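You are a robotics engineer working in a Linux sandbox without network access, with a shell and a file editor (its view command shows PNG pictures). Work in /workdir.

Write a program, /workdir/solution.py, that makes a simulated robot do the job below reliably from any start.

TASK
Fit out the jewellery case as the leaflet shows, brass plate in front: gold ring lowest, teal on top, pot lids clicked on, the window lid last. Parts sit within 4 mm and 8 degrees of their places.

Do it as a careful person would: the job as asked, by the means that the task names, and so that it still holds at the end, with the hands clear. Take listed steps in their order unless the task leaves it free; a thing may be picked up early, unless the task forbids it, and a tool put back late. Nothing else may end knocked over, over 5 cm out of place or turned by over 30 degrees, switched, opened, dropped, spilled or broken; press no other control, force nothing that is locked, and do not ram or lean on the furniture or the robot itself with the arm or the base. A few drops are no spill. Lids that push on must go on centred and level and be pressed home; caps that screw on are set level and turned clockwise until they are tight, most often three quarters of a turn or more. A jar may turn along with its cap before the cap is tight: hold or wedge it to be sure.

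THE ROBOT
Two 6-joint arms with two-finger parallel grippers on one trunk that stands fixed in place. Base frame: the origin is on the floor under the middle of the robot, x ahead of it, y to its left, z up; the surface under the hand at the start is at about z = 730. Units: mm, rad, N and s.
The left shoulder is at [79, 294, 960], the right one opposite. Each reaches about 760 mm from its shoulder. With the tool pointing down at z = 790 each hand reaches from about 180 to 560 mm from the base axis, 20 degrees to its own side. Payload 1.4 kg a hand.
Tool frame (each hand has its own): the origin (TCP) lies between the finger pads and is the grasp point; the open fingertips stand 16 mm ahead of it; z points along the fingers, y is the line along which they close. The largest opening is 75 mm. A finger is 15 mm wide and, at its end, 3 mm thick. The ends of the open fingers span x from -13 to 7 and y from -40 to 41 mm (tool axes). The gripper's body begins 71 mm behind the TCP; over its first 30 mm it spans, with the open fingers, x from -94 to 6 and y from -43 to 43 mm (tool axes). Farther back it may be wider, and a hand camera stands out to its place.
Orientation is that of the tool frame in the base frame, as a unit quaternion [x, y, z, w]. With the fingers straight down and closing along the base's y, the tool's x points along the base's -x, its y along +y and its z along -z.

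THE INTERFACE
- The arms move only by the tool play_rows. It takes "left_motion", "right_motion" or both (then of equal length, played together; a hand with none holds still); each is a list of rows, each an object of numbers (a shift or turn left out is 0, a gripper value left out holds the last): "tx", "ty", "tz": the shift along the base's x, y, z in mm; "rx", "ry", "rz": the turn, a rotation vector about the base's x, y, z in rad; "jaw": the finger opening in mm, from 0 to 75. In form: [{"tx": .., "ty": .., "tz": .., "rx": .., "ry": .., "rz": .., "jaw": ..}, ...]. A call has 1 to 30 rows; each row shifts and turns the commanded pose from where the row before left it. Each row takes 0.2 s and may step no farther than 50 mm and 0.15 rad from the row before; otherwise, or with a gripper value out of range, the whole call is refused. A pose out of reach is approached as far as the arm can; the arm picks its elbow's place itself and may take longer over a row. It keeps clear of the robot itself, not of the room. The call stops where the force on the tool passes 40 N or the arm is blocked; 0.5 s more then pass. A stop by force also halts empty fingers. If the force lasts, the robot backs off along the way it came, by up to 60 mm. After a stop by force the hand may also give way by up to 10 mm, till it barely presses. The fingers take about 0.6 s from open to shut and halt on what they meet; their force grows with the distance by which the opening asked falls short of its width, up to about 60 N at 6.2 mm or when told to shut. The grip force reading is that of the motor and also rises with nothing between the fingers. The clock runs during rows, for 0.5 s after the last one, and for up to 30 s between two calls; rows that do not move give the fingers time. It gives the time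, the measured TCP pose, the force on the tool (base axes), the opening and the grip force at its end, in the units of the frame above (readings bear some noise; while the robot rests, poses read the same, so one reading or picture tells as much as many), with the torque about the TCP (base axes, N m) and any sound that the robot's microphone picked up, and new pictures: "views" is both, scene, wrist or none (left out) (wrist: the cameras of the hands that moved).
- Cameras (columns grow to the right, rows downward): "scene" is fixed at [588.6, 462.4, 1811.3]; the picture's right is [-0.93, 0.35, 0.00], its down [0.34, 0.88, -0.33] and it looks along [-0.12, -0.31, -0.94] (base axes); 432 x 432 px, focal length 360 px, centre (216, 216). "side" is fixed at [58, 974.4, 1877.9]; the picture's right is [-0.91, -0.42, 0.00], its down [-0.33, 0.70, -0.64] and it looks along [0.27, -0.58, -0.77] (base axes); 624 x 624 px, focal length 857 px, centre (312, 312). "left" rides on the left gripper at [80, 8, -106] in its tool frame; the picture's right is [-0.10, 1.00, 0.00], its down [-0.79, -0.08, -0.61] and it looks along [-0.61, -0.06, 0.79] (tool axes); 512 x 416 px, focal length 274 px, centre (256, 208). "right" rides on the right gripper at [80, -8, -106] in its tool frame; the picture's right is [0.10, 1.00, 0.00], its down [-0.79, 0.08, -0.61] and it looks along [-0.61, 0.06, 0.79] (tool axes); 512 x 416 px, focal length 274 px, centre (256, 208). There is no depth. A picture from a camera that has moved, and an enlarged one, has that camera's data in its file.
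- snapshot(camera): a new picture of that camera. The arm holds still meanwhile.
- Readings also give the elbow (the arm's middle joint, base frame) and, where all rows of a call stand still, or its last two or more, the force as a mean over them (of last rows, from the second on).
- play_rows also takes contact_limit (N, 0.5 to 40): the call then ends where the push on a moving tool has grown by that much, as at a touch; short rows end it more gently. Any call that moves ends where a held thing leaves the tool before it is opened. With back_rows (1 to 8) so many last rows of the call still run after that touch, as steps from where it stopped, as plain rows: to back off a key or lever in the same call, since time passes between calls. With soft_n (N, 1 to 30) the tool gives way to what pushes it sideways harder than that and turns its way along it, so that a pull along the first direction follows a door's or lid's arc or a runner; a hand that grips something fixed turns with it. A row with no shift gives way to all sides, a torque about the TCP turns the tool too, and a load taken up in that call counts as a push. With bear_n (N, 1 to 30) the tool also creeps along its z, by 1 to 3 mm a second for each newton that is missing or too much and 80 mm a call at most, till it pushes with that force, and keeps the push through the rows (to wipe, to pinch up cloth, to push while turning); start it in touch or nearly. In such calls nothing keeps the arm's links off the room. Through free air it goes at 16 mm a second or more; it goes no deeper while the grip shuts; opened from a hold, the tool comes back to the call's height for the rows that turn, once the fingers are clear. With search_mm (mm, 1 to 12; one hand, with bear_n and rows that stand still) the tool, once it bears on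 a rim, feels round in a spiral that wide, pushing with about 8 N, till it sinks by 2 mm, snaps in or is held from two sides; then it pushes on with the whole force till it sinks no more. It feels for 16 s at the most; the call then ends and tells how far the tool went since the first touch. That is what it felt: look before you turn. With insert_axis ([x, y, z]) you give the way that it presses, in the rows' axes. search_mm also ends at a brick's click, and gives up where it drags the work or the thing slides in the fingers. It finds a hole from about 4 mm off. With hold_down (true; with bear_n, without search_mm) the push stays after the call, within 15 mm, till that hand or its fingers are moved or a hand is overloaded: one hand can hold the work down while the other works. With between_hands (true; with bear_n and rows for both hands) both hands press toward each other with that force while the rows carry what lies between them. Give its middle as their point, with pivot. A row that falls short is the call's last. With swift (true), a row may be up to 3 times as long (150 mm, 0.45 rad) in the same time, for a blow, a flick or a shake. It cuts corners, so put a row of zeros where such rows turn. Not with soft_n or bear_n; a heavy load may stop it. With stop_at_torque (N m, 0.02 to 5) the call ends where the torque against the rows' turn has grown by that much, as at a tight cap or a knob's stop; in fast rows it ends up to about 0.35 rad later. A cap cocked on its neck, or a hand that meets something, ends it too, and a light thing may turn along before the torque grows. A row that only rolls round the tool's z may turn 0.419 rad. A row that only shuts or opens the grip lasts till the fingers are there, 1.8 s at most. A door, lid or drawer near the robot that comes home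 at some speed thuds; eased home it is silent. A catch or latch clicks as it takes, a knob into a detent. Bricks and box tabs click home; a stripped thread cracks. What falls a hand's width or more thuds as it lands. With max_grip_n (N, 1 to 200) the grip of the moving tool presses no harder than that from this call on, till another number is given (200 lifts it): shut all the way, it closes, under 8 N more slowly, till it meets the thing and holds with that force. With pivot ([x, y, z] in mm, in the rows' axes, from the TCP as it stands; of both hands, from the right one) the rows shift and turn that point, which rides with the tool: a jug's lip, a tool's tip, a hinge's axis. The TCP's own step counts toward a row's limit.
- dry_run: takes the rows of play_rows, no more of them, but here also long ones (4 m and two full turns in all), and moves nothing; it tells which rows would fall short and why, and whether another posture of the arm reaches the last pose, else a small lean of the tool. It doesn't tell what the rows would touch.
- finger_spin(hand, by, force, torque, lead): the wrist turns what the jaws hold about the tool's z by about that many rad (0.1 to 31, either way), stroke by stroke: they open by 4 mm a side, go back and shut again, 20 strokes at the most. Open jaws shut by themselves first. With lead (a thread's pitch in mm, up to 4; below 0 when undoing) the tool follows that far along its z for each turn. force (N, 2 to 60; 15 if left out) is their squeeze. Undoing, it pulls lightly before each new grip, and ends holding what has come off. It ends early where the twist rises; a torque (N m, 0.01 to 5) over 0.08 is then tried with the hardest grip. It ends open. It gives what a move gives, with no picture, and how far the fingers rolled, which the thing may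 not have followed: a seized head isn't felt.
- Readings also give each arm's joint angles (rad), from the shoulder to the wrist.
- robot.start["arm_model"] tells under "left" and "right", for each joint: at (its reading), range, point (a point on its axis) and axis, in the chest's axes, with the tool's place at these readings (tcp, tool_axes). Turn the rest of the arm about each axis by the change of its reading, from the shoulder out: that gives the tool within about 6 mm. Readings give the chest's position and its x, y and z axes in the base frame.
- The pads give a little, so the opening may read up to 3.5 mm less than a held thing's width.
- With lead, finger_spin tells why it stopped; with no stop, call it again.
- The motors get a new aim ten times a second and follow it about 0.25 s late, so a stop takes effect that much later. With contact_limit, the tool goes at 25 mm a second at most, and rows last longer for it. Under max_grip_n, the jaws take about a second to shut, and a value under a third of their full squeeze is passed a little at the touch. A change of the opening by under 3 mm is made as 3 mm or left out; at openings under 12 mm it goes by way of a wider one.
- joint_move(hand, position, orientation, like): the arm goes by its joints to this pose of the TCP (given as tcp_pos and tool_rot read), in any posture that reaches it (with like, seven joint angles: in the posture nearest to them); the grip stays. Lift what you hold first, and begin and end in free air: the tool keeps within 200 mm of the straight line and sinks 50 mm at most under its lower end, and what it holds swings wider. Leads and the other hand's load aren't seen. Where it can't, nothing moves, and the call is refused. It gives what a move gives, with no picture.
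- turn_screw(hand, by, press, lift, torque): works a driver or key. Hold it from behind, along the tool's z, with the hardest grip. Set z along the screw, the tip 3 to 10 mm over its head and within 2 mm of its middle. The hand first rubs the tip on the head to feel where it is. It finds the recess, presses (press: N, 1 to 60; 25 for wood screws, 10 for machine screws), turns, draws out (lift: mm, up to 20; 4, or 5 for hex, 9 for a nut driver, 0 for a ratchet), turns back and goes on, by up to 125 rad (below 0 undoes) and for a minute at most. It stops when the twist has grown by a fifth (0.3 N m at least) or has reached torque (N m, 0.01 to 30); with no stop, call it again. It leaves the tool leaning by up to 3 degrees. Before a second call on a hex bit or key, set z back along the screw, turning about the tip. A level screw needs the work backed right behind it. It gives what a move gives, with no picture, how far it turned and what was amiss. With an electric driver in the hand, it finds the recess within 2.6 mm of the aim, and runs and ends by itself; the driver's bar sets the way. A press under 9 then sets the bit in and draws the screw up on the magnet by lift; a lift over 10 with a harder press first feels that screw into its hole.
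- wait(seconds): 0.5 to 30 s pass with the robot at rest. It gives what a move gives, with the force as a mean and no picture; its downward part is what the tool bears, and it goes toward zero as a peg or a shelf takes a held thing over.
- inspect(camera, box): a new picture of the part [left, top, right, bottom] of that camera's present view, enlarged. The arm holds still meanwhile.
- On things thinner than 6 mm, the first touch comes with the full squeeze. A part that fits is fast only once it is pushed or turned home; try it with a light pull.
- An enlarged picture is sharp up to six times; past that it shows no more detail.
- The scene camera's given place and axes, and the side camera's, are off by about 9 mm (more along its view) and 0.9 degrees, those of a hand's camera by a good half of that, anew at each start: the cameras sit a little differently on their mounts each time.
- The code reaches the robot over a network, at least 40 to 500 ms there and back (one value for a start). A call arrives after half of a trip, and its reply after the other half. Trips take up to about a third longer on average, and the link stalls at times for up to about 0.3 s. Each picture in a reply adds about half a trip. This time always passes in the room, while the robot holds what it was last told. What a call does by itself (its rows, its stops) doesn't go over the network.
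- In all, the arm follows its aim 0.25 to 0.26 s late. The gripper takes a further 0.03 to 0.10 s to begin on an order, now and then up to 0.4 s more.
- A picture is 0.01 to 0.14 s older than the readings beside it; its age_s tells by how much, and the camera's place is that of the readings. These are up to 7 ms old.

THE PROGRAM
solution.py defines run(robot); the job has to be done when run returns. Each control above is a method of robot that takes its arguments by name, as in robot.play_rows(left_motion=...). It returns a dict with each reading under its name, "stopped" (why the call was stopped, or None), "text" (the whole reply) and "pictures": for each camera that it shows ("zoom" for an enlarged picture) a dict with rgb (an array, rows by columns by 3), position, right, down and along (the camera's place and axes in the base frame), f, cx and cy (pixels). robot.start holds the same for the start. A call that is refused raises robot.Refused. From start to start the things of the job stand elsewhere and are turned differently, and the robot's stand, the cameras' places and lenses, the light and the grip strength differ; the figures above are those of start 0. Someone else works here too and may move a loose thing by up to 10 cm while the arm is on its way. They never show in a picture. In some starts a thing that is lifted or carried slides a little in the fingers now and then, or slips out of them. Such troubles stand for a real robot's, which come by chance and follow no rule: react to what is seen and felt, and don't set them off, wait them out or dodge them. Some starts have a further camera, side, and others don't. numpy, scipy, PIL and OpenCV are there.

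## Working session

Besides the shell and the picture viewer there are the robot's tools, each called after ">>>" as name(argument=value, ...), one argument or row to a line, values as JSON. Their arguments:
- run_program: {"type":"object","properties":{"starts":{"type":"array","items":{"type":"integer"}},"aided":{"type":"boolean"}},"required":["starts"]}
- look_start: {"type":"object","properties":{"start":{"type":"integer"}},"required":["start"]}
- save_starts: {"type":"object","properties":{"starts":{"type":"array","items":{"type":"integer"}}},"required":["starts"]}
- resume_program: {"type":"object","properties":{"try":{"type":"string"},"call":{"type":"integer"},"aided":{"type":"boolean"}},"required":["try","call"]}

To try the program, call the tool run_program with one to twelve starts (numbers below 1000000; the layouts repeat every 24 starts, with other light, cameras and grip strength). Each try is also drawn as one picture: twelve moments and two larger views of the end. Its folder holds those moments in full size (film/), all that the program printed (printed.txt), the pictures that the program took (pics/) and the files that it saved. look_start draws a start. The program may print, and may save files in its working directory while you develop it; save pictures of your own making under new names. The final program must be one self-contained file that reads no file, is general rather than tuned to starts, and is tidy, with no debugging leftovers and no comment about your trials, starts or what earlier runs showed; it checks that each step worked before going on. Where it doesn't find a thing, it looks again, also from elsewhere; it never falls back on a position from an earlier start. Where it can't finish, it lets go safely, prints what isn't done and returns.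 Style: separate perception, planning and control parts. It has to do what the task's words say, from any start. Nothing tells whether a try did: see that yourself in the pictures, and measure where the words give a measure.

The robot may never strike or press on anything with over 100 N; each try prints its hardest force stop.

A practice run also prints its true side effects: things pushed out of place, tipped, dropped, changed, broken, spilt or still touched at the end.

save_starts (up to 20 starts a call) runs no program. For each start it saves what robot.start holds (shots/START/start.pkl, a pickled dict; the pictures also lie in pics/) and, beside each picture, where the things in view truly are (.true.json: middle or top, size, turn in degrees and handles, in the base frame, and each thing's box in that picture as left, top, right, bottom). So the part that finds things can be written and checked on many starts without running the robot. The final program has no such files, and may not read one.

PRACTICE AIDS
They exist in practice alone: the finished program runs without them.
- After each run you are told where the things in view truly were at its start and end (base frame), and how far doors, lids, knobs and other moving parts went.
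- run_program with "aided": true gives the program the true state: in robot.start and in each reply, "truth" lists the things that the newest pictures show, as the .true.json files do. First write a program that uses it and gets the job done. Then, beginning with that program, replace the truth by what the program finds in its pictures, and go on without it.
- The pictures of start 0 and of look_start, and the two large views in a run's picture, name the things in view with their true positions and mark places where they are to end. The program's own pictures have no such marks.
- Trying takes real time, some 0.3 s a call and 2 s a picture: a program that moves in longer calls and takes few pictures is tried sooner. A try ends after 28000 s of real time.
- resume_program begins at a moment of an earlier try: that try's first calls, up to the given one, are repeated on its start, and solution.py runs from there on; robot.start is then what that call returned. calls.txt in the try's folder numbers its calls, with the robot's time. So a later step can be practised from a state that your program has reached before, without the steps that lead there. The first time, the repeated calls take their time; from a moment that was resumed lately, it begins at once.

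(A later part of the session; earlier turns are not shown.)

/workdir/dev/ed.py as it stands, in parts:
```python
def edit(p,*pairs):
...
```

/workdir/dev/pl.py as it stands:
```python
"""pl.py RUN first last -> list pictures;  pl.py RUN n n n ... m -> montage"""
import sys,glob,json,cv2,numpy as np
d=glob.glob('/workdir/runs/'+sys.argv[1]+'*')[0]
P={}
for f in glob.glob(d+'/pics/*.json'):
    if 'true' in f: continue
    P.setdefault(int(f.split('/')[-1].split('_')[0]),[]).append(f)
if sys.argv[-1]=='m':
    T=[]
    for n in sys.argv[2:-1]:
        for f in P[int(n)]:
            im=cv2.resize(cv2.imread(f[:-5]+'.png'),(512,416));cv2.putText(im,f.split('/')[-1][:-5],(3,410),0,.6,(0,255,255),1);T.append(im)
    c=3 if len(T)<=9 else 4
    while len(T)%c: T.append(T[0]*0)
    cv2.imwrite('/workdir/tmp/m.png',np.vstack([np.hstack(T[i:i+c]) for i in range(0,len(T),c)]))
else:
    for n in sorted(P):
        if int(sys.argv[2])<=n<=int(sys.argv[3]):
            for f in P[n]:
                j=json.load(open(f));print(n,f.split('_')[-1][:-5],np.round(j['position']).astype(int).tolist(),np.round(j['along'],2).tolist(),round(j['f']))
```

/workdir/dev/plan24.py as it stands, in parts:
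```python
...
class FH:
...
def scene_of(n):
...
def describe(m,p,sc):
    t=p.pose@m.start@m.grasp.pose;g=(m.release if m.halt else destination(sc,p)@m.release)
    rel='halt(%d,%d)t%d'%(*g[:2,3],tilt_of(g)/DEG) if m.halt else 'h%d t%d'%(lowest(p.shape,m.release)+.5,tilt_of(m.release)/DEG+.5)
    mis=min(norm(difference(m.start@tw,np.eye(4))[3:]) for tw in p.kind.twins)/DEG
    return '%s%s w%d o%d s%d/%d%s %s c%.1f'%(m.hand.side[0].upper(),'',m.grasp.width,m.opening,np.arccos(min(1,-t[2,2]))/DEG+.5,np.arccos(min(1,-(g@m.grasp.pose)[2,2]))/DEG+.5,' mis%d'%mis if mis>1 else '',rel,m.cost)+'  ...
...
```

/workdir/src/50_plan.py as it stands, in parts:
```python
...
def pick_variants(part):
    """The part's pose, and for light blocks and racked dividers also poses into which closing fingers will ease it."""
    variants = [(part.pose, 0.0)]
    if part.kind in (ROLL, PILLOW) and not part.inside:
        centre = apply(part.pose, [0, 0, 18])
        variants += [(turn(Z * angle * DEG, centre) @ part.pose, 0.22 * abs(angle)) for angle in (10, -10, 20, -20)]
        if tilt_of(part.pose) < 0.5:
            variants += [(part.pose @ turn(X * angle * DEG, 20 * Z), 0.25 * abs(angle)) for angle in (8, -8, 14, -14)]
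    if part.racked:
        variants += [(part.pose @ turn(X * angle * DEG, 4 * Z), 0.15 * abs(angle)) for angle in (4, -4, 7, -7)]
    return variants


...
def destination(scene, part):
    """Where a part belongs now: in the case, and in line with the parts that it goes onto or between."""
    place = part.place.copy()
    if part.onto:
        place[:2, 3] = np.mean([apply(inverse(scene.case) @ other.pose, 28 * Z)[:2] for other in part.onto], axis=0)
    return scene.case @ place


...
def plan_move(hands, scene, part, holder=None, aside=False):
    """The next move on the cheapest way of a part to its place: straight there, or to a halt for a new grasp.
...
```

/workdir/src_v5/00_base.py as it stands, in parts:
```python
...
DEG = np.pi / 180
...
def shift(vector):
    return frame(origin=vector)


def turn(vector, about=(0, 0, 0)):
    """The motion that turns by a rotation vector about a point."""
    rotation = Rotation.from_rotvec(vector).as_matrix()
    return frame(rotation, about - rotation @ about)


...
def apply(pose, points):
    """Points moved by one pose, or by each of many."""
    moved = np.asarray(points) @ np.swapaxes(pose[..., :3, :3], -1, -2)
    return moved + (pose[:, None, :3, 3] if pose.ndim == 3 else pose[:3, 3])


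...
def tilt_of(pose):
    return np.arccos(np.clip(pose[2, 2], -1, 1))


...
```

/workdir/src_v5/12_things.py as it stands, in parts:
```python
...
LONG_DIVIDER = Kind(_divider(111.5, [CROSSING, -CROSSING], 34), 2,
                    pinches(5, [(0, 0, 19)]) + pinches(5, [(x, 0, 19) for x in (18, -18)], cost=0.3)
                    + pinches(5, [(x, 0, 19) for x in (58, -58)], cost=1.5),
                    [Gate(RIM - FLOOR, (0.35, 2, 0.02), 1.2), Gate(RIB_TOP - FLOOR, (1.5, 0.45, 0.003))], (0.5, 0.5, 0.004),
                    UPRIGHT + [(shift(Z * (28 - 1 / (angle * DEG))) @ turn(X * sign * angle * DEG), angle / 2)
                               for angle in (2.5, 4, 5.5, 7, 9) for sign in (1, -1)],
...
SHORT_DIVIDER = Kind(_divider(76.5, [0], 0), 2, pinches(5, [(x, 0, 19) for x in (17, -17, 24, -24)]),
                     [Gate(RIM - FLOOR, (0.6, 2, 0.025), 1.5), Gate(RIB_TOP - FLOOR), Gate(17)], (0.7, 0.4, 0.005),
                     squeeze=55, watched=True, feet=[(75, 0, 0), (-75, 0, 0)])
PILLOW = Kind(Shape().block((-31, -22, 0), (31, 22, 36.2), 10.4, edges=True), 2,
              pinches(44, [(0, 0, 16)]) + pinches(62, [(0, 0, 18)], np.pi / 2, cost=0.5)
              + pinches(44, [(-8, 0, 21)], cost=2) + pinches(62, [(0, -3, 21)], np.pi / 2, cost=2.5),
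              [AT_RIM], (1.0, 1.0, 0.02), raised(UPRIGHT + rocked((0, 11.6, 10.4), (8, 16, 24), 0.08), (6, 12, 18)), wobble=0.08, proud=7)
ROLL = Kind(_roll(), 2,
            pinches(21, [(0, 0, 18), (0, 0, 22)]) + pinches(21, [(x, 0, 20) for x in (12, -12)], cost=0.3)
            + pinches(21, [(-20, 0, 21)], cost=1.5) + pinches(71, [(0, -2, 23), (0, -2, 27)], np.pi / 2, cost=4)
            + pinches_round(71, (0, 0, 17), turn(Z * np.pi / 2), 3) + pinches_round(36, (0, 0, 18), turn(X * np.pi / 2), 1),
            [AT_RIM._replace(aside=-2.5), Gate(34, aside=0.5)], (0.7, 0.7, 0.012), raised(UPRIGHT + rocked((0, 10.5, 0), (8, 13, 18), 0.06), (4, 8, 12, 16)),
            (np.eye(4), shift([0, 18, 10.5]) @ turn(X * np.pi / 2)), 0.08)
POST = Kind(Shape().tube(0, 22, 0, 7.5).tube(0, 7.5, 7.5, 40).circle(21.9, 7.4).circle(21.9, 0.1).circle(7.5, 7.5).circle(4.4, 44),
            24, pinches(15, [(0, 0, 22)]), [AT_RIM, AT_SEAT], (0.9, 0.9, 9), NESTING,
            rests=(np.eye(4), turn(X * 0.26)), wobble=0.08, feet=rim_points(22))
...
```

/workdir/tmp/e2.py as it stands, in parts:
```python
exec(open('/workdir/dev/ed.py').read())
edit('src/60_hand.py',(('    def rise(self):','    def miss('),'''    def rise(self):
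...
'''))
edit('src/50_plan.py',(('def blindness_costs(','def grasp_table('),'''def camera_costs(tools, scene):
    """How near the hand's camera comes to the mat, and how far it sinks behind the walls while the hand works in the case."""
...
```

View /workdir/tmp/m.png

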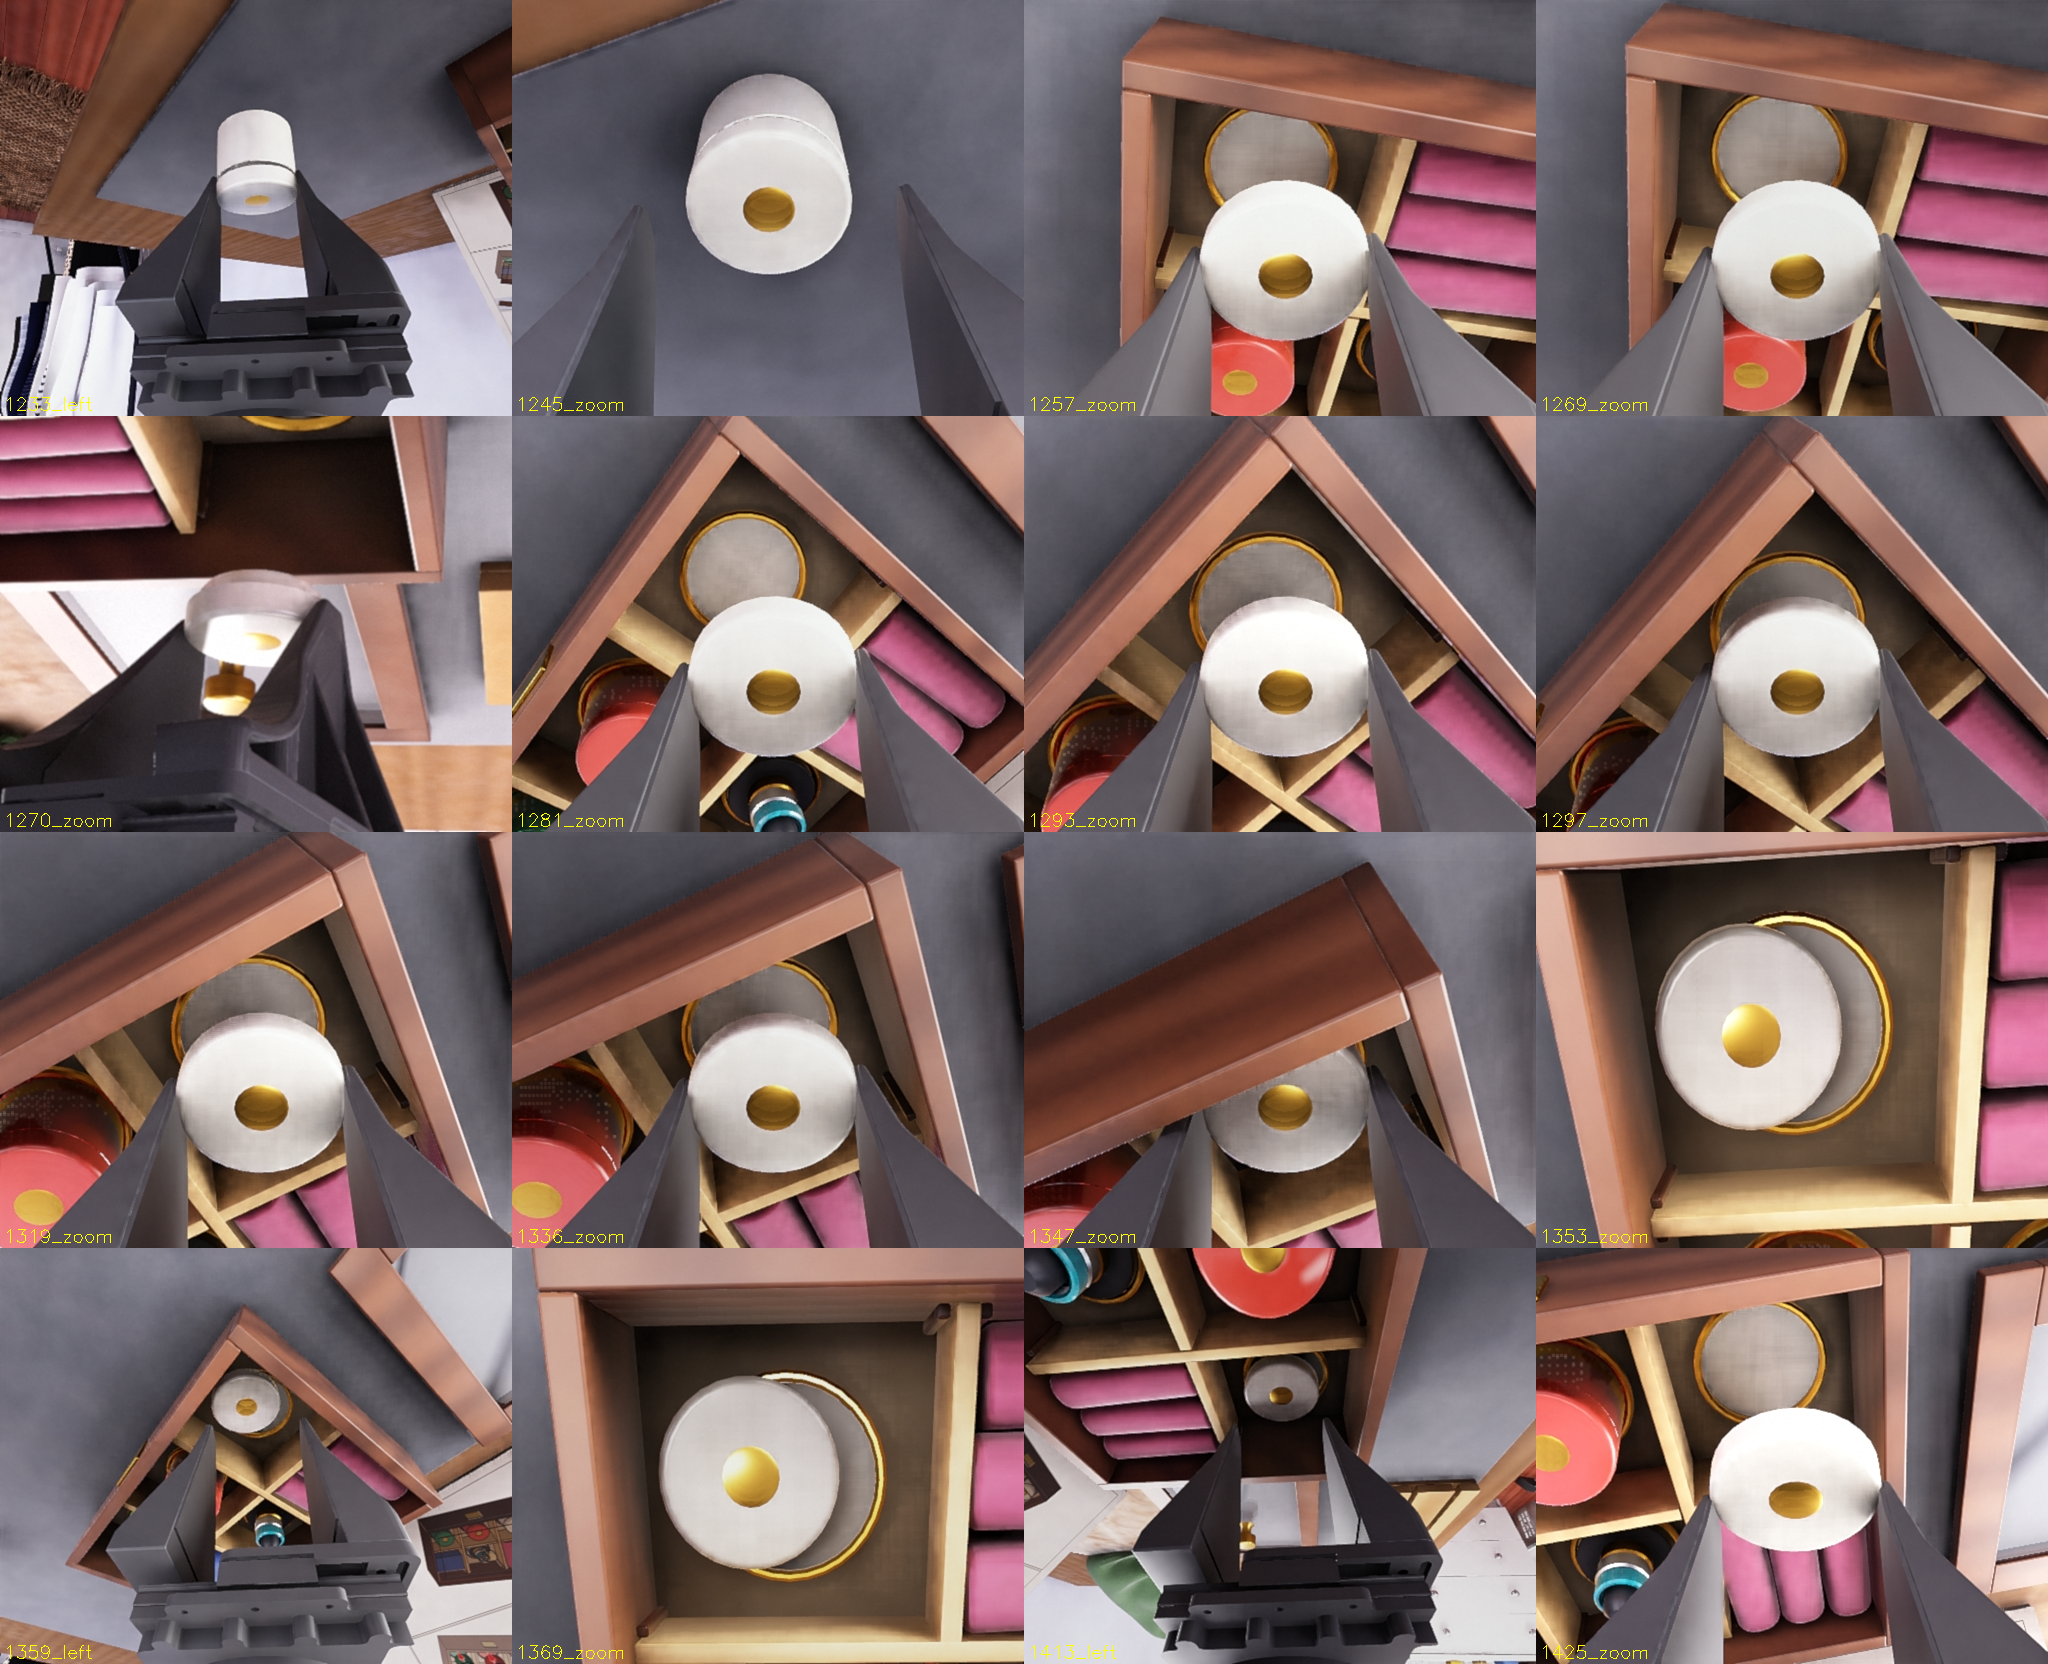

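```bash
cd /workdir; cat tmp/x2.py; cat src/22_calib.py | sed -n 70,110p; head -50 runs/043_start189/printed.txt | cut -c1-260; python3 dev/pl.py 042_start189 0 9999 | tail -32 | awk '{gsub(/, /,","); printf "%s %s %s %s| ", $1,substr($2,1,1),$3,$4; if (NR%4==0) print ""}'
```

```text
def experiment(job):
    L,R=job.hands;job.park(L);kin=R.kinematics
    def rep(tag):
        r=R.reply;log(tag,'err',R.command[:3,3]-np.array(r['right_tcp_pos']),'joint',1e3*(R.aim-R.motor),'F',r['right_force'],r['right_tcp_pos'])
    _play=Hand.play
    def _p(s,*a,**k):
        try: return _play(s,*a,**k)
        except Blocked: log('BLOCKED');rep('  after');return
    _rs=Hand.restart
    def _r(s): rep('  at stop');log(s.reply['text'].replace('\n',' | ')[:900]);_rs(s)
    Hand.play=_p;Hand.restart=_r
    for q in ([1.0,1.0,0.87,0.44,0.43,1.01],[1.22,0.85,1.04,0.65,-0.1,-0.33]):
        q=np.array(q);T=kin.pose(q);log('goal',T[:3,3])
        job.travel(R,T,jaw=20);rep('there')
        for k in range(2):
            R.relax();rep('relax')
            R.go(straight(R.pose,shift(-12*Z)@R.pose),speed=8,free=False);rep('down')
            R.creep(shift([3,2,3])@R.pose,np.zeros(3),[.7,.7,1,.02,.02,.02]);rep('creep')
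            R.go(straight(R.pose,shift(14*Z)@R.pose),speed=12,free=False);rep('up')
            R.set_jaw(0,max_grip_n=30);rep('jaw')
        R.go(straight(R.pose,shift([40,0,40])@R.pose));rep('out')
        return np.r_[softened.ravel(), x[4:], (x[2] - MAT) / 2]

    guess = np.r_[case[:3, 3], 100 * yaw_of(case), np.ravel([calibration.deviations for calibration in calibrations])]
    return unpack(least_squares(residuals, guess, max_nfev=8, ftol=1e-4).x)


class Friction:
    """How far each motor's aim must lead it for the joint to move; learnt from every free move."""

    # Per joint: lead in the direction of travel, steady sag, and the growth of both with the load.
    MEAN = np.array([[5, 0, 0, 0], [25, -4, 2, -1], [17, 0, 0, 0], [21, -2, 0, 0], [16, 0, 0, 0], [15, 0, 0, 0]]) / 1e3
    SPREAD = np.array([[2, 1.5, 0.1, 0.1], [5, 6, 1.2, 1.2], [4, 5, 0.1, 0.1], [4, 3, 5, 5], [4, 2, 0.1, 0.1], [3, 2, 0.1, 0.1]]) / 1e3
    NOISE = np.array([2, 4, 5, 4, 2, 2.5]) / 1e3
    USUAL_LOAD = np.array([0, 10, 5.3, 0.3, 0, 0])

    def __init__(self, kinematics):
        self.kinematics = kinematics
        self.terms = self.MEAN.copy()
        self.spread = np.array([np.diag(row ** 2) for row in self.SPREAD])

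    def _features(self, q, direction):
        load = self.kinematics.weight_torques(q) - self.USUAL_LOAD
        return np.c_[direction, np.ones(6), direction * load, load]

    def lead(self, q, direction):
        return np.sum(self.terms * self._features(q, direction), axis=1)

    def learn(self, q, direction, excess):
        """Take in by how much the leads of the moving joints were larger than expected."""
        for joint, features in enumerate(self._features(q, direction)):
            if direction[joint]:
                gain = self.spread[joint] @ features
                variance = features @ gain + self.NOISE[joint] ** 2
                surprise = np.clip(excess[joint], *(2 * np.sqrt(variance) * np.array([-1, 1])))
                self.terms[joint] += gain * surprise / variance
                self.spread[joint] += np.diag(self.SPREAD[joint] ** 2) / 300 - np.outer(gain, gain) / variance

382 r [311,210,888] [0.98,0.13,-0.11]| 383 z [311,210,888] [0.98,0.13,-0.11]| 397 r [316,216,899] [0.99,0.13,-0.09]| 398 z [316,216,899] [0.99,0.13,-0.09]| 
403 r [315,211,887] [0.99,0.14,-0.08]| 404 z [315,211,887] [0.99,0.14,-0.08]| 418 r [315,217,898] [0.99,0.12,-0.09]| 419 z [315,217,898] [0.99,0.12,-0.09]| 
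423 r [316,211,886] [0.99,0.14,-0.09]| 424 z [316,210,887] [0.99,0.14,-0.09]| 440 r [317,214,897] [0.99,0.12,-0.09]| 441 z [317,214,897] [0.99,0.12,-0.09]| 
446 r [313,210,885] [0.98,0.14,-0.1]| 447 z [313,210,885] [0.98,0.14,-0.1]| 458 r [313,213,868] [0.99,0.12,-0.06]| 459 z [313,213,868] [0.99,0.12,-0.06]| 
473 r [315,216,900] [0.99,0.13,-0.09]| 474 z [315,216,900] [0.99,0.13,-0.09]| 489 r [316,216,898] [0.99,0.14,-0.09]| 490 z [317,217,899] [0.99,0.14,-0.09]| 
505 r [318,217,904] [0.99,0.12,-0.09]| 506 z [318,217,902] [0.99,0.12,-0.09]| 519 r [316,215,897] [0.98,0.14,-0.11]| 520 z [316,216,896] [0.98,0.14,-0.11]| 
537 r [319,217,902] [0.99,0.12,-0.08]| 538 z [318,216,899] [0.99,0.12,-0.09]| 552 l [351,154,1032] [0.65,-0.36,-0.66]| 555 r [318,216,899] [0.99,0.12,-0.1]| 
556 z [318,216,899] [0.99,0.12,-0.1]| 572 r [317,215,885] [0.99,0.13,-0.11]| 573 z [317,215,885] [0.99,0.13,-0.11]| 589 r [363,-227,888] [0.99,0.09,-0.09]| 
```

```bash
cd /workdir && sed -n 1,125p src/30_view.py; cat runs/042_start173/pics/639_zoom.json; grep -nE "plan |spot|TROUB|gap|trim|find ring roll|find pillow" runs/032_start53/out.txt | sed -n '/plan pillow/,$p' | head -50 | cut -c1-170
```

```text
# ============================================================================ perception

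Outline = namedtuple('Outline', 'points pixels normals index')
Fit = namedtuple('Fit', 'pose support count information')

OPPONENT = np.array([[0.33, 0.34, 0.33], [0.8, -0.8, 0], [0.35, 0.35, -0.7]], np.float32)

# Hue in degrees, how far it may be off, and the ranges of saturation and of brightness.
COLOURS = {'pink': (-27, 17, (0.22, 0.85), (0.15, 2)), 'blue': (226, 20, (0.36, 2), (0.1, 2)),
           'red': (0, 12, (0.38, 2), (0.08, 2)), 'green': (150, 26, (0.3, 2), (0.08, 2)),
           'gold': (42, 20, (0.3, 2), (0.05, 2)), 'teal': (188, 20, (0.3, 2), (0.1, 2)),
           'white': (0, 999, (-1, 0.22), (0.45, 2)), 'silver': (0, 999, (-1, 0.27), (-1, 2)),
           'black': (0, 999, (-1, 0.4), (-1, 0.52)), 'pine': (41, 22, (0.15, 2), (0.2, 2)),
           'walnut': (13, 16, (0.22, 2), (0.08, 2))}


def _edge_weight(contrast):
    return contrast ** 2 / (contrast ** 2 + 0.05 ** 2)


def _percent(shares):
    return np.round(100 * shares).astype(np.int8)


class View:
    """One picture, the pose of its camera, and the hands that are in its foreground."""

    def __init__(self, picture, camera, hands=()):
        self.rgb, self.camera, self.hands = picture['rgb'], camera, list(hands)
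        self.focal, self.centre = picture['f'], np.array([picture['cx'], picture['cy']]) - 0.5
        self.size = np.array(self.rgb.shape[1::-1])
        self.channels = self.rgb.astype(np.float32) @ OPPONENT.T
        self._edge_maps, self._colour_maps = {}, {}

    def project(self, points):
        local = apply(inverse(self.camera), points)
        return self.focal * local[..., :2] / np.maximum(local[..., 2:], 1.0) + self.centre

    def sees(self, points, others=(), border=5):
        """Which points are in the picture and not hidden by the hands or other bodies."""
        pixels = self.project(points)
        seen = ((pixels > border) & (pixels < self.size - border - 1)).all(-1)
        for body in [*others, *self.hands]:
            seen[seen] = ~body.hides(points[seen], self.camera[:3, 3])
        return seen

    def move(self, motion):
        """Correct the place of the camera and of the hands."""
        self.camera, self.hands = motion @ self.camera, [Body(hand.shape, motion @ hand.pose) for hand in self.hands]

    def scale(self, points):
        """Pixels to the mm at these points."""
        return self.focal / norm(points - self.camera[:3, 3], axis=-1)

    def likeness(self, colour, points):
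        """How well the picture matches a named colour at each point, from 0 to 1."""
        if colour not in self._colour_maps:
            hue, *levels = cv2.split(cv2.cvtColor(self.rgb.astype(np.float32) / 255, cv2.COLOR_RGB2HSV))
            middle, spread, *ranges = COLOURS[colour]
            match = np.exp(-(wrap(hue - middle, 360) / spread) ** 4)
            for level, (low, high) in zip(levels, ranges):
                match *= np.clip(np.minimum(level - low, high - level) / 0.12 + 0.5, 0, 1)
            self._colour_maps[colour] = np.pad(_percent(match[1:-1, 1:-1]), 1)
        column, row = np.moveaxis(self.project(points).round().clip(0, self.size - 1).astype(int), -1, 0)
        return self._colour_maps[colour][row, column] / 100

    def outline(self, shape, pose, others=(), spacing=4.0):
        """Evenly spread points on the edges that a shape would show at a pose."""
        spine, along, radius = apply(pose, shape.ridges[:, :3]), shape.ridges[:, 3:6] @ pose[:3, :3].T, shape.ridges[:, 6:]
        index = np.r_[np.arange(len(spine)), np.flatnonzero(radius)]
        sign = np.where(np.arange(len(index)) < len(spine), 1, -1)[:, None]
        spine, along, radius = spine[index], along[index], radius[index]
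        sight = self.camera[:3, 3] - spine
        across = np.cross(sight, along)
        sine = np.minimum(radius / (norm(across, axis=1, keepdims=True) + 1e-9), 1)
        points = spine + radius * (sign * unit(across) * np.sqrt(1 - sine ** 2) + np.cross(along, unit(across)) * sine)
        pixels = self.project(points)
        heading = unit(self.project(points + 0.1 * along) - pixels)
        cells = pixels // spacing @ [4, 4000] + np.arctan2(heading[:, 1], heading[:, 0]) % np.pi // 0.8
        keep = np.flatnonzero(norm(across, axis=1) > 0.2 * norm(sight, axis=1))
        keep = keep[self.sees(points[keep], [Body(shape, pose), *others])]
        keep = keep[np.unique(cells[keep], return_index=True)[1]]
        return Outline(points[keep], pixels[keep], heading[keep, ::-1] * [-1, 1], index[keep])

    def edges_near(self, pixels, normals, reach):
        """The four clearest edges on a line through each pixel: their offsets and weights."""
        steps = np.arange(-reach - 3, reach + 3.01, 0.5)
        profile = 0
        for aside in (-1.5, 0, 1.5):
            at = (pixels + aside * normals[:, ::-1] * [-1, 1])[:, None] + steps[:, None] * normals[:, None]
            profile += cv2.remap(self.channels, at.astype(np.float32), None, cv2.INTER_CUBIC,
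                                 borderMode=cv2.BORDER_REPLICATE) / 3
        slope = 2 * norm(gaussian_filter1d(profile, 1.2, axis=1, order=1), axis=2)
        contrast = slope / (gaussian_filter1d(profile[..., 0], 3, axis=1) + 25)
        peaks = np.zeros(slope.shape, bool)
        peaks[:, 5:-5] = (slope[:, 5:-5] >= slope[:, 4:-6]) & (slope[:, 5:-5] > slope[:, 6:-4])
        contrast *= peaks & (contrast > 0.015)
        row, best = np.arange(len(slope))[:, None], np.argsort(-contrast, axis=1)[:, :4].clip(1, len(steps) - 2)
        before, top, after = (slope[row, best + k] for k in (-1, 0, 1))
        fraction = ((before - after) / np.minimum(before - 2 * top + after, -1e-6)).clip(-1, 1)
        return steps[best] + fraction / 4, _edge_weight(contrast[row, best])

    def sensitivity(self, points, normals, pivot):
        """How far outline points move along their normals when the body is nudged about a pivot."""
        local = apply(inverse(self.camera), points)
        depth = local[:, 2:]
        pull = np.c_[normals, -np.sum(normals * local[:, :2], axis=1, keepdims=True) / depth] * self.focal / depth
        pull = pull @ self.camera[:3, :3].T
        return np.c_[pull, np.cross(points - pivot, pull)]

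    def edge_maps(self, blur):
        """For eight directions, how clearly an edge faces that way at each pixel, in percent."""
        if blur not in self._edge_maps:
            smooth = cv2.GaussianBlur(self.channels, (0, 0), blur)
            dx, dy = cv2.Sobel(smooth, -1, 1, 0) / 8, cv2.Sobel(smooth, -1, 0, 1) / 8
            xx, xy, yy = (np.einsum('ijk,ijk->ij', a, b) for a, b in ((dx, dx), (dx, dy), (dy, dy)))
            angles = np.arange(8, dtype=np.float32)[:, None, None] * np.pi / 4
            slopes = np.sqrt(np.abs((xx + yy) / 2 + (xx - yy) / 2 * np.cos(angles) + xy * np.sin(angles)))
            clear = np.tanh((slopes - np.roll(slopes, 4, axis=0)) * blur / (smooth[..., 0] + 25) / 0.07)
            clear[:, [0, -1]] = clear[:, :, [0, -1]] = 0
            self._edge_maps[blur] = _percent(np.maximum(clear, -0.3))
        return self._edge_maps[blur]

    def match(self, outline, offsets, blur):
{"position": [622.1, -197.7, 778.4], "right": [-0.1641, 0.9863, 0.0155], "down": [-0.0528, -0.0245, 0.9983], "along": [0.985, 0.163, 0.0561], "f": 509.1, "cx": 268.1, "cy": 280.4, "age_s": 0.032}632:654|  plan pillow R w62 o75 s53/50 halt(411,-137)t0 c14.4
633:656|   spot pillow 75 63 [-2.5  0.2  0.3  0.4  0.6  1.9]
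634:656|   spot ring roll 67 71 [ 1.3  3.3 -2.1  0.5 -1.0 -0.1]
635:659|   spot pillow 53 121 [ 1.3  0.5  0.1  1.7 -2.5 -0.1]
636:664|    trim 4 [-2.7  0.7 -3.0  7.6  8.2 -1.5]
639:667|   gap 61.4 of 62 28.7
640:670|   load 72 68 [ -5.0  -0.2   5.3  -1.8 -34.0  -5.1] gap 61.4
641:670|  replan pillow R w62 o75 s49/48 halt(411,-137)t0 c12.9
642:671|   load 72 67 [ 0.3 -0.1 -0.2  0.1  9.8 -3.5] gap 61.4
649:682|  plan pillow L w44 o64 s30/38 h18 t24 c8.3
650:685|   spot pillow 87 85 [-1.5 -4.6  2.0 -0.9 -0.3 -0.3]
651:685|   spot white pot 86 97 [-0.7  0.2  0.3 -0.2  0.2 -0.1]
652:685|   spot white pot lid 77 88 [ 1.0 -2.5 -1.6 -0.4 -0.1  0.1]
653:685|  plan pillow L w44 o64 s31/38 h18 t24 c8.3
654:686|   spot pillow 88 83 [-0.3  0.0  0.3 -0.0  0.0 -0.1]
655:686|   spot white pot 86 107 [ 0.3 -0.4 -0.1 -0.0 -0.0  0.0]
656:686|   spot white pot lid 78 84 [-0.5  0.6  1.0 -0.2 -0.1  0.1]
657:689|   spot pillow 78 105 [ 0.6  0.2 -0.9  0.5  0.6 -0.1]
658:690|    trim 1 [ 1.2 -0.4 -0.7  7.4 13.5 -3.2]
663:695|   gap 43.4 of 44 28.5
665:699|   load 74 163 [-0.5 -0.3 -0.9 13.5 11.1  2.7] gap 43.4
667:703|    trim 2 [  3.0  -0.8   3.1   1.5 -14.5  -3.8]
669:705|   load 73 163 [ 0.0 -0.1  0.1  3.1 -0.7 -1.3] gap 43.4
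671:708|    trim 2 [ 1.2 -0.9 -0.1 -2.6 -4.6  4.8]
678:715|   load 74 145 [ 0.0 -0.1 -0.0  2.8  1.9  2.1] gap 43.4
681:718|    trim 2 [ 1.0 -0.6  3.6 25.5 25.5 -8.0]
683:720|   load 75 125 [ 0.0 -0.1 -0.1  2.7  6.2 -1.0] gap 43.4
690:728|  plan ring roll R w71 o75 s55/55 halt(411,-152)t0 c21.6
691:731|   spot ring roll 74 70 [-2.7 -3.2  2.8  3.4  2.1  9.5]
692:731|  plan ring roll R w71 o75 s54/55 halt(411,-152)t0 c23.4
693:732|   spot ring roll 77 72 [  2.9  -2.9  -0.3  -4.4  -0.4 -10.1]
694:732|  plan ring roll R w71 o75 s57/50 mis8 halt(411,-152)t0 c22.5
695:733|   spot ring roll 74 65 [-4.7 -0.9  1.5 -3.3  0.6 -6.8]
696:733|  plan ring roll R w71 o75 s56/50 mis8 halt(411,-152)t0 c25.2
697:734|   spot ring roll 68 70 [ 1.2  0.7 -1.6 -0.4 -0.3 -1.0]
698:737|   spot ring roll 68 125 [ 3.1  2.3 -0.2  3.8 -2.9  8.7]
699:742|    trim 4 [ -0.6   1.0  -1.3   3.7 -14.3   0.1]
703:746|   gap 70.2 of 71 27.8
704:749|   load 69 92 [ -1.2  -0.4   2.2   2.2 100.8  -5.1] gap 70.2
705:749|  replan ring roll R w71 o75 s50/56 halt(411,-152)t0 c17.7
706:750|   load 75 90 [ 0.0 -0.0 -0.3  2.9  2.3  2.2] gap 70.2
712:760|  plan ring roll L w21 o41 s30/31 h16 t0 c9.1
713:763|   spot ring roll 78 100 [-2.3 -5.8  1.7  0.8  1.1 -0.7]
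714:763|   spot white pot 86 112 [-0.4  0.2 -0.5  0.1 -0.1  0.1]
715:763|   spot white pot lid 69 81 [ 0.5 -1.6 -1.4  0.0  0.1 -0.1]
716:763|  plan ring roll L w21 o41 s29/31 h16 t0 c9.1
717:764|   spot ring roll 75 103 [ 0.0 -0.7 -0.1  0.1 -0.2 -0.1]
718:764|   spot white pot 85 109 [ 0.0 -0.8  0.3 -0.2  0.1 -0.1]
719:764|   spot white pot lid 68 88 [-1.2  1.6  1.7  0.2  0.3 -0.3]
720:767|   spot ring roll 65 149 [ 0.4  1.3  0.4  0.1 -0.6  0.1]
```

```bash
cd /workdir && cp -r src src_v6 && cat > tmp/e1.py <<'EOF'
exec(open('/workdir/dev/ed.py').read())
edit('src/50_plan.py',
 ('''    if part.kind in (ROLL, PILLOW) and not part.inside:
        centre = apply(part.pose, [0, 0, 18])
        variants += [(turn(Z * angle * DEG, centre) @ part.pose, 0.22 * abs(angle)) for angle in (10, -10, 20, -20)]
        if tilt_of(part.pose) < 0.5:
            variants += [(part.pose @ turn(X * angle * DEG, 20 * Z), 0.25 * abs(angle)) for angle in (8, -8, 14, -14)]
''','''    if part.kind in (ROLL, PILLOW):
        centre = apply(part.pose, [0, 0, 18])
        variants += [(turn(Z * angle * DEG, centre) @ part.pose, 0.22 * abs(angle)) for angle in (10, -10, 20, -20) if not part.inside]
        if tilt_of(part.pose) < 0.5:
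            variants += [(part.pose @ turn(X * sign * angle * DEG, 20 * Z), 0.25 * angle)
                         for angle in (8, 14) + (20, 26) * (part.inside and part.kind is PILLOW) for sign in (1, -1)]
'''))
EOF
python3 tmp/e1.py; cat > tmp/rp.py <<'EOF'
import sys
exec(open('/workdir/dev/plan24.py').read().split("if __name__")[0])
for n in map(int,sys.argv[1:]):
    st,sc=scene_of(n);hands=[FH(st,s) for s in('left','right')]
    for p in sc.parts:
        if p.kind in (LONG_DIVIDER,SHORT_DIVIDER,POST,PILLOW): p.pose=destination(sc,p);p.inside=True;p.racked=False
    p=[p for p in sc.parts if p.kind is PILLOW][0];g=p.pose;out=[]
    for d in ((5,0),(-5,0),(0,4),(0,-4)):
        p.pose=shift([*d,0])@g;m=plan_move(hands,sc,p);out.append(describe(m,p,sc).split(' b')[0] if m else 'NONE')
    print(n,sc.case[:2,3],' | '.join(out),flush=True)
EOF
(timeout 280 python3 tmp/rp.py 0 1 2 3 4 5 6 7 8 9 10 11 > tmp/rp0.txt 2>&1 &  timeout 280 python3 tmp/rp.py 12 13 14 15 16 17 18 19 20 21 22 23 > tmp/rp1.txt 2>&1; wait); cat tmp/rp0.txt tmp/rp1.txt
```

```text
0 [540. 170.] L w44 o54 s33/31 mis14 h0 t8 c9.8 | L w44 o48 s38/38 h0 t8 c15.8 | L w44 o48 s31/31 mis8 h0 t8 c9.2 | L w44 o48 s31/31 mis8 h0 t8 c9.4
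1 [545.  30.] R w44 o48 s33/34 mis14 h12 t16 c13.3 | NONE | R w44 o48 s38/38 mis8 h6 t8 c15.3 | R w44 o48 s26/27 mis14 h12 t16 c15.0
2 [546. 220.] L w44 o48 s11/11 mis8 h0 t8 c8.8 | L w44 o48 s17/17 mis8 h0 t8 c13.9 | L w44 o54 s24/24 mis8 h0 t8 c8.1 | L w44 o54 s11/11 mis8 h0 t8 c7.9
3 [495.  68.] R w44 o54 s26/24 mis14 h0 t8 c9.1 | L w44 o48 s38/38 h0 t8 c10.2 | R w44 o54 s24/24 mis8 h0 t8 c8.2 | R w44 o54 s24/24 mis8 h0 t8 c7.9
4 [545.  80.] L w44 o54 s33/34 mis14 h6 t16 c14.5 | NONE | L w44 o48 s33/34 mis14 h6 t16 c17.0 | L w44 o48 s33/34 mis14 h6 t16 c17.5
5 [595. 130.] L w44 o48 s36/38 mis20 h12 t24 c23.8 | NONE | NONE | NONE
6 [545.  80.] L w44 o54 s33/34 mis14 h6 t16 c14.4 | NONE | L w44 o48 s33/34 mis14 h6 t16 c17.0 | L w44 o48 s33/34 mis14 h6 t16 c17.5
7 [439. 168.] L w44 o48 s11/8 mis8 h0 t0 c6.0 | L w44 o48 s8/8 h0 t0 c4.6 | L w44 o48 s0/0 h0 t0 c4.0 | L w44 o48 s8/8 h0 t0 c4.1
8 [487.  78.] L w44 o48 s24/24 mis8 h0 t8 c8.3 | L w44 o48 s30/31 h0 t8 c8.4 | L w44 o54 s24/24 mis8 h0 t8 c7.1 | L w44 o54 s24/24 mis8 h0 t8 c7.4
9 [395. 130.] L w44 o48 s11/8 mis8 h0 t0 c6.0 | L w44 o48 s8/8 h0 t0 c4.6 | L w44 o48 s0/0 h0 t0 c4.0 | L w44 o48 s8/8 h0 t0 c4.0
10 [548.  97.] L w44 o54 s33/34 mis13 h6 t16 c13.7 | NONE | L w44 o48 s33/34 mis13 h6 t16 c16.7 | L w44 o48 s33/34 mis13 h6 t16 c16.9
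11 [437. 227.] L w44 o48 s11/8 mis8 h0 t0 c6.1 | L w44 o48 s8/8 h0 t0 c4.7 | L w44 o48 s0/0 h0 t0 c4.1 | L w44 o48 s8/8 h0 t0 c4.1
12 [495. 130.] L w44 o48 s17/17 mis8 h0 t8 c7.7 | L w44 o48 s23/24 h0 t8 c7.9 | L w44 o48 s17/17 mis8 h0 t8 c6.9 | L w44 o48 s17/17 mis8 h0 t8 c7.0
13 [594. 123.] L w44 o48 s36/38 mis20 h12 t24 c24.4 | NONE | NONE | NONE
14 [495. 130.] L w44 o48 s17/17 mis8 h0 t8 c7.7 | L w44 o48 s23/24 h0 t8 c7.9 | L w44 o48 s17/17 mis8 h0 t8 c6.9 | L w44 o48 s17/17 mis8 h0 t8 c7.0
15 [497. 216.] L w44 o48 s11/11 mis8 h0 t8 c6.7 | L w44 o48 s0/0 h0 t0 c5.7 | L w44 o48 s0/0 h0 t0 c5.2 | L w44 o48 s0/0 h0 t0 c5.3
16 [445.  68.] R w44 o48 s11/11 mis8 h0 t8 c6.9 | L w44 o48 s23/24 h0 t8 c6.2 | L w44 o48 s23/23 h0 t0 c6.3 | L w44 o48 s23/23 h0 t0 c6.3
17 [595.  88.] L w44 o48 s42/44 mis20 h18 t24 c32.5 | NONE | NONE | NONE
18 [496. 224.] L w44 o48 s11/11 mis8 h0 t8 c6.7 | L w44 o48 s0/0 h0 t0 c5.4 | L w44 o48 s0/0 h0 t0 c4.9 | L w44 o48 s0/0 h0 t0 c5.0
19 [605. 118.] L w44 o48 s42/44 mis20 h18 t24 c32.2 | NONE | NONE | NONE
20 [545. 180.] L w44 o54 s33/31 mis14 h0 t8 c10.0 | L w44 o48 s17/22 mis8 h6 t16 c19.4 | L w44 o48 s31/31 mis8 h0 t8 c9.6 | L w44 o48 s31/31 mis8 h0 t8 c9.8
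21 [444. 108.] L w44 o48 s11/11 mis8 h0 t8 c6.6 | L w44 o48 s15/17 h0 t8 c5.9 | L w44 o54 s15/17 h0 t8 c5.6 | L w44 o54 s15/17 h0 t8 c5.7
22 [594. 125.] L w44 o48 s36/38 mis20 h12 t24 c24.0 | NONE | NONE | NONE
23 [539. 176.] L w44 o54 s26/24 mis14 h0 t8 c9.7 | L w44 o48 s38/38 h0 t8 c15.4 | L w44 o54 s24/24 mis8 h0 t8 c9.0 | L w44 o48 s31/31 mis8 h0 t8 c9.2
```

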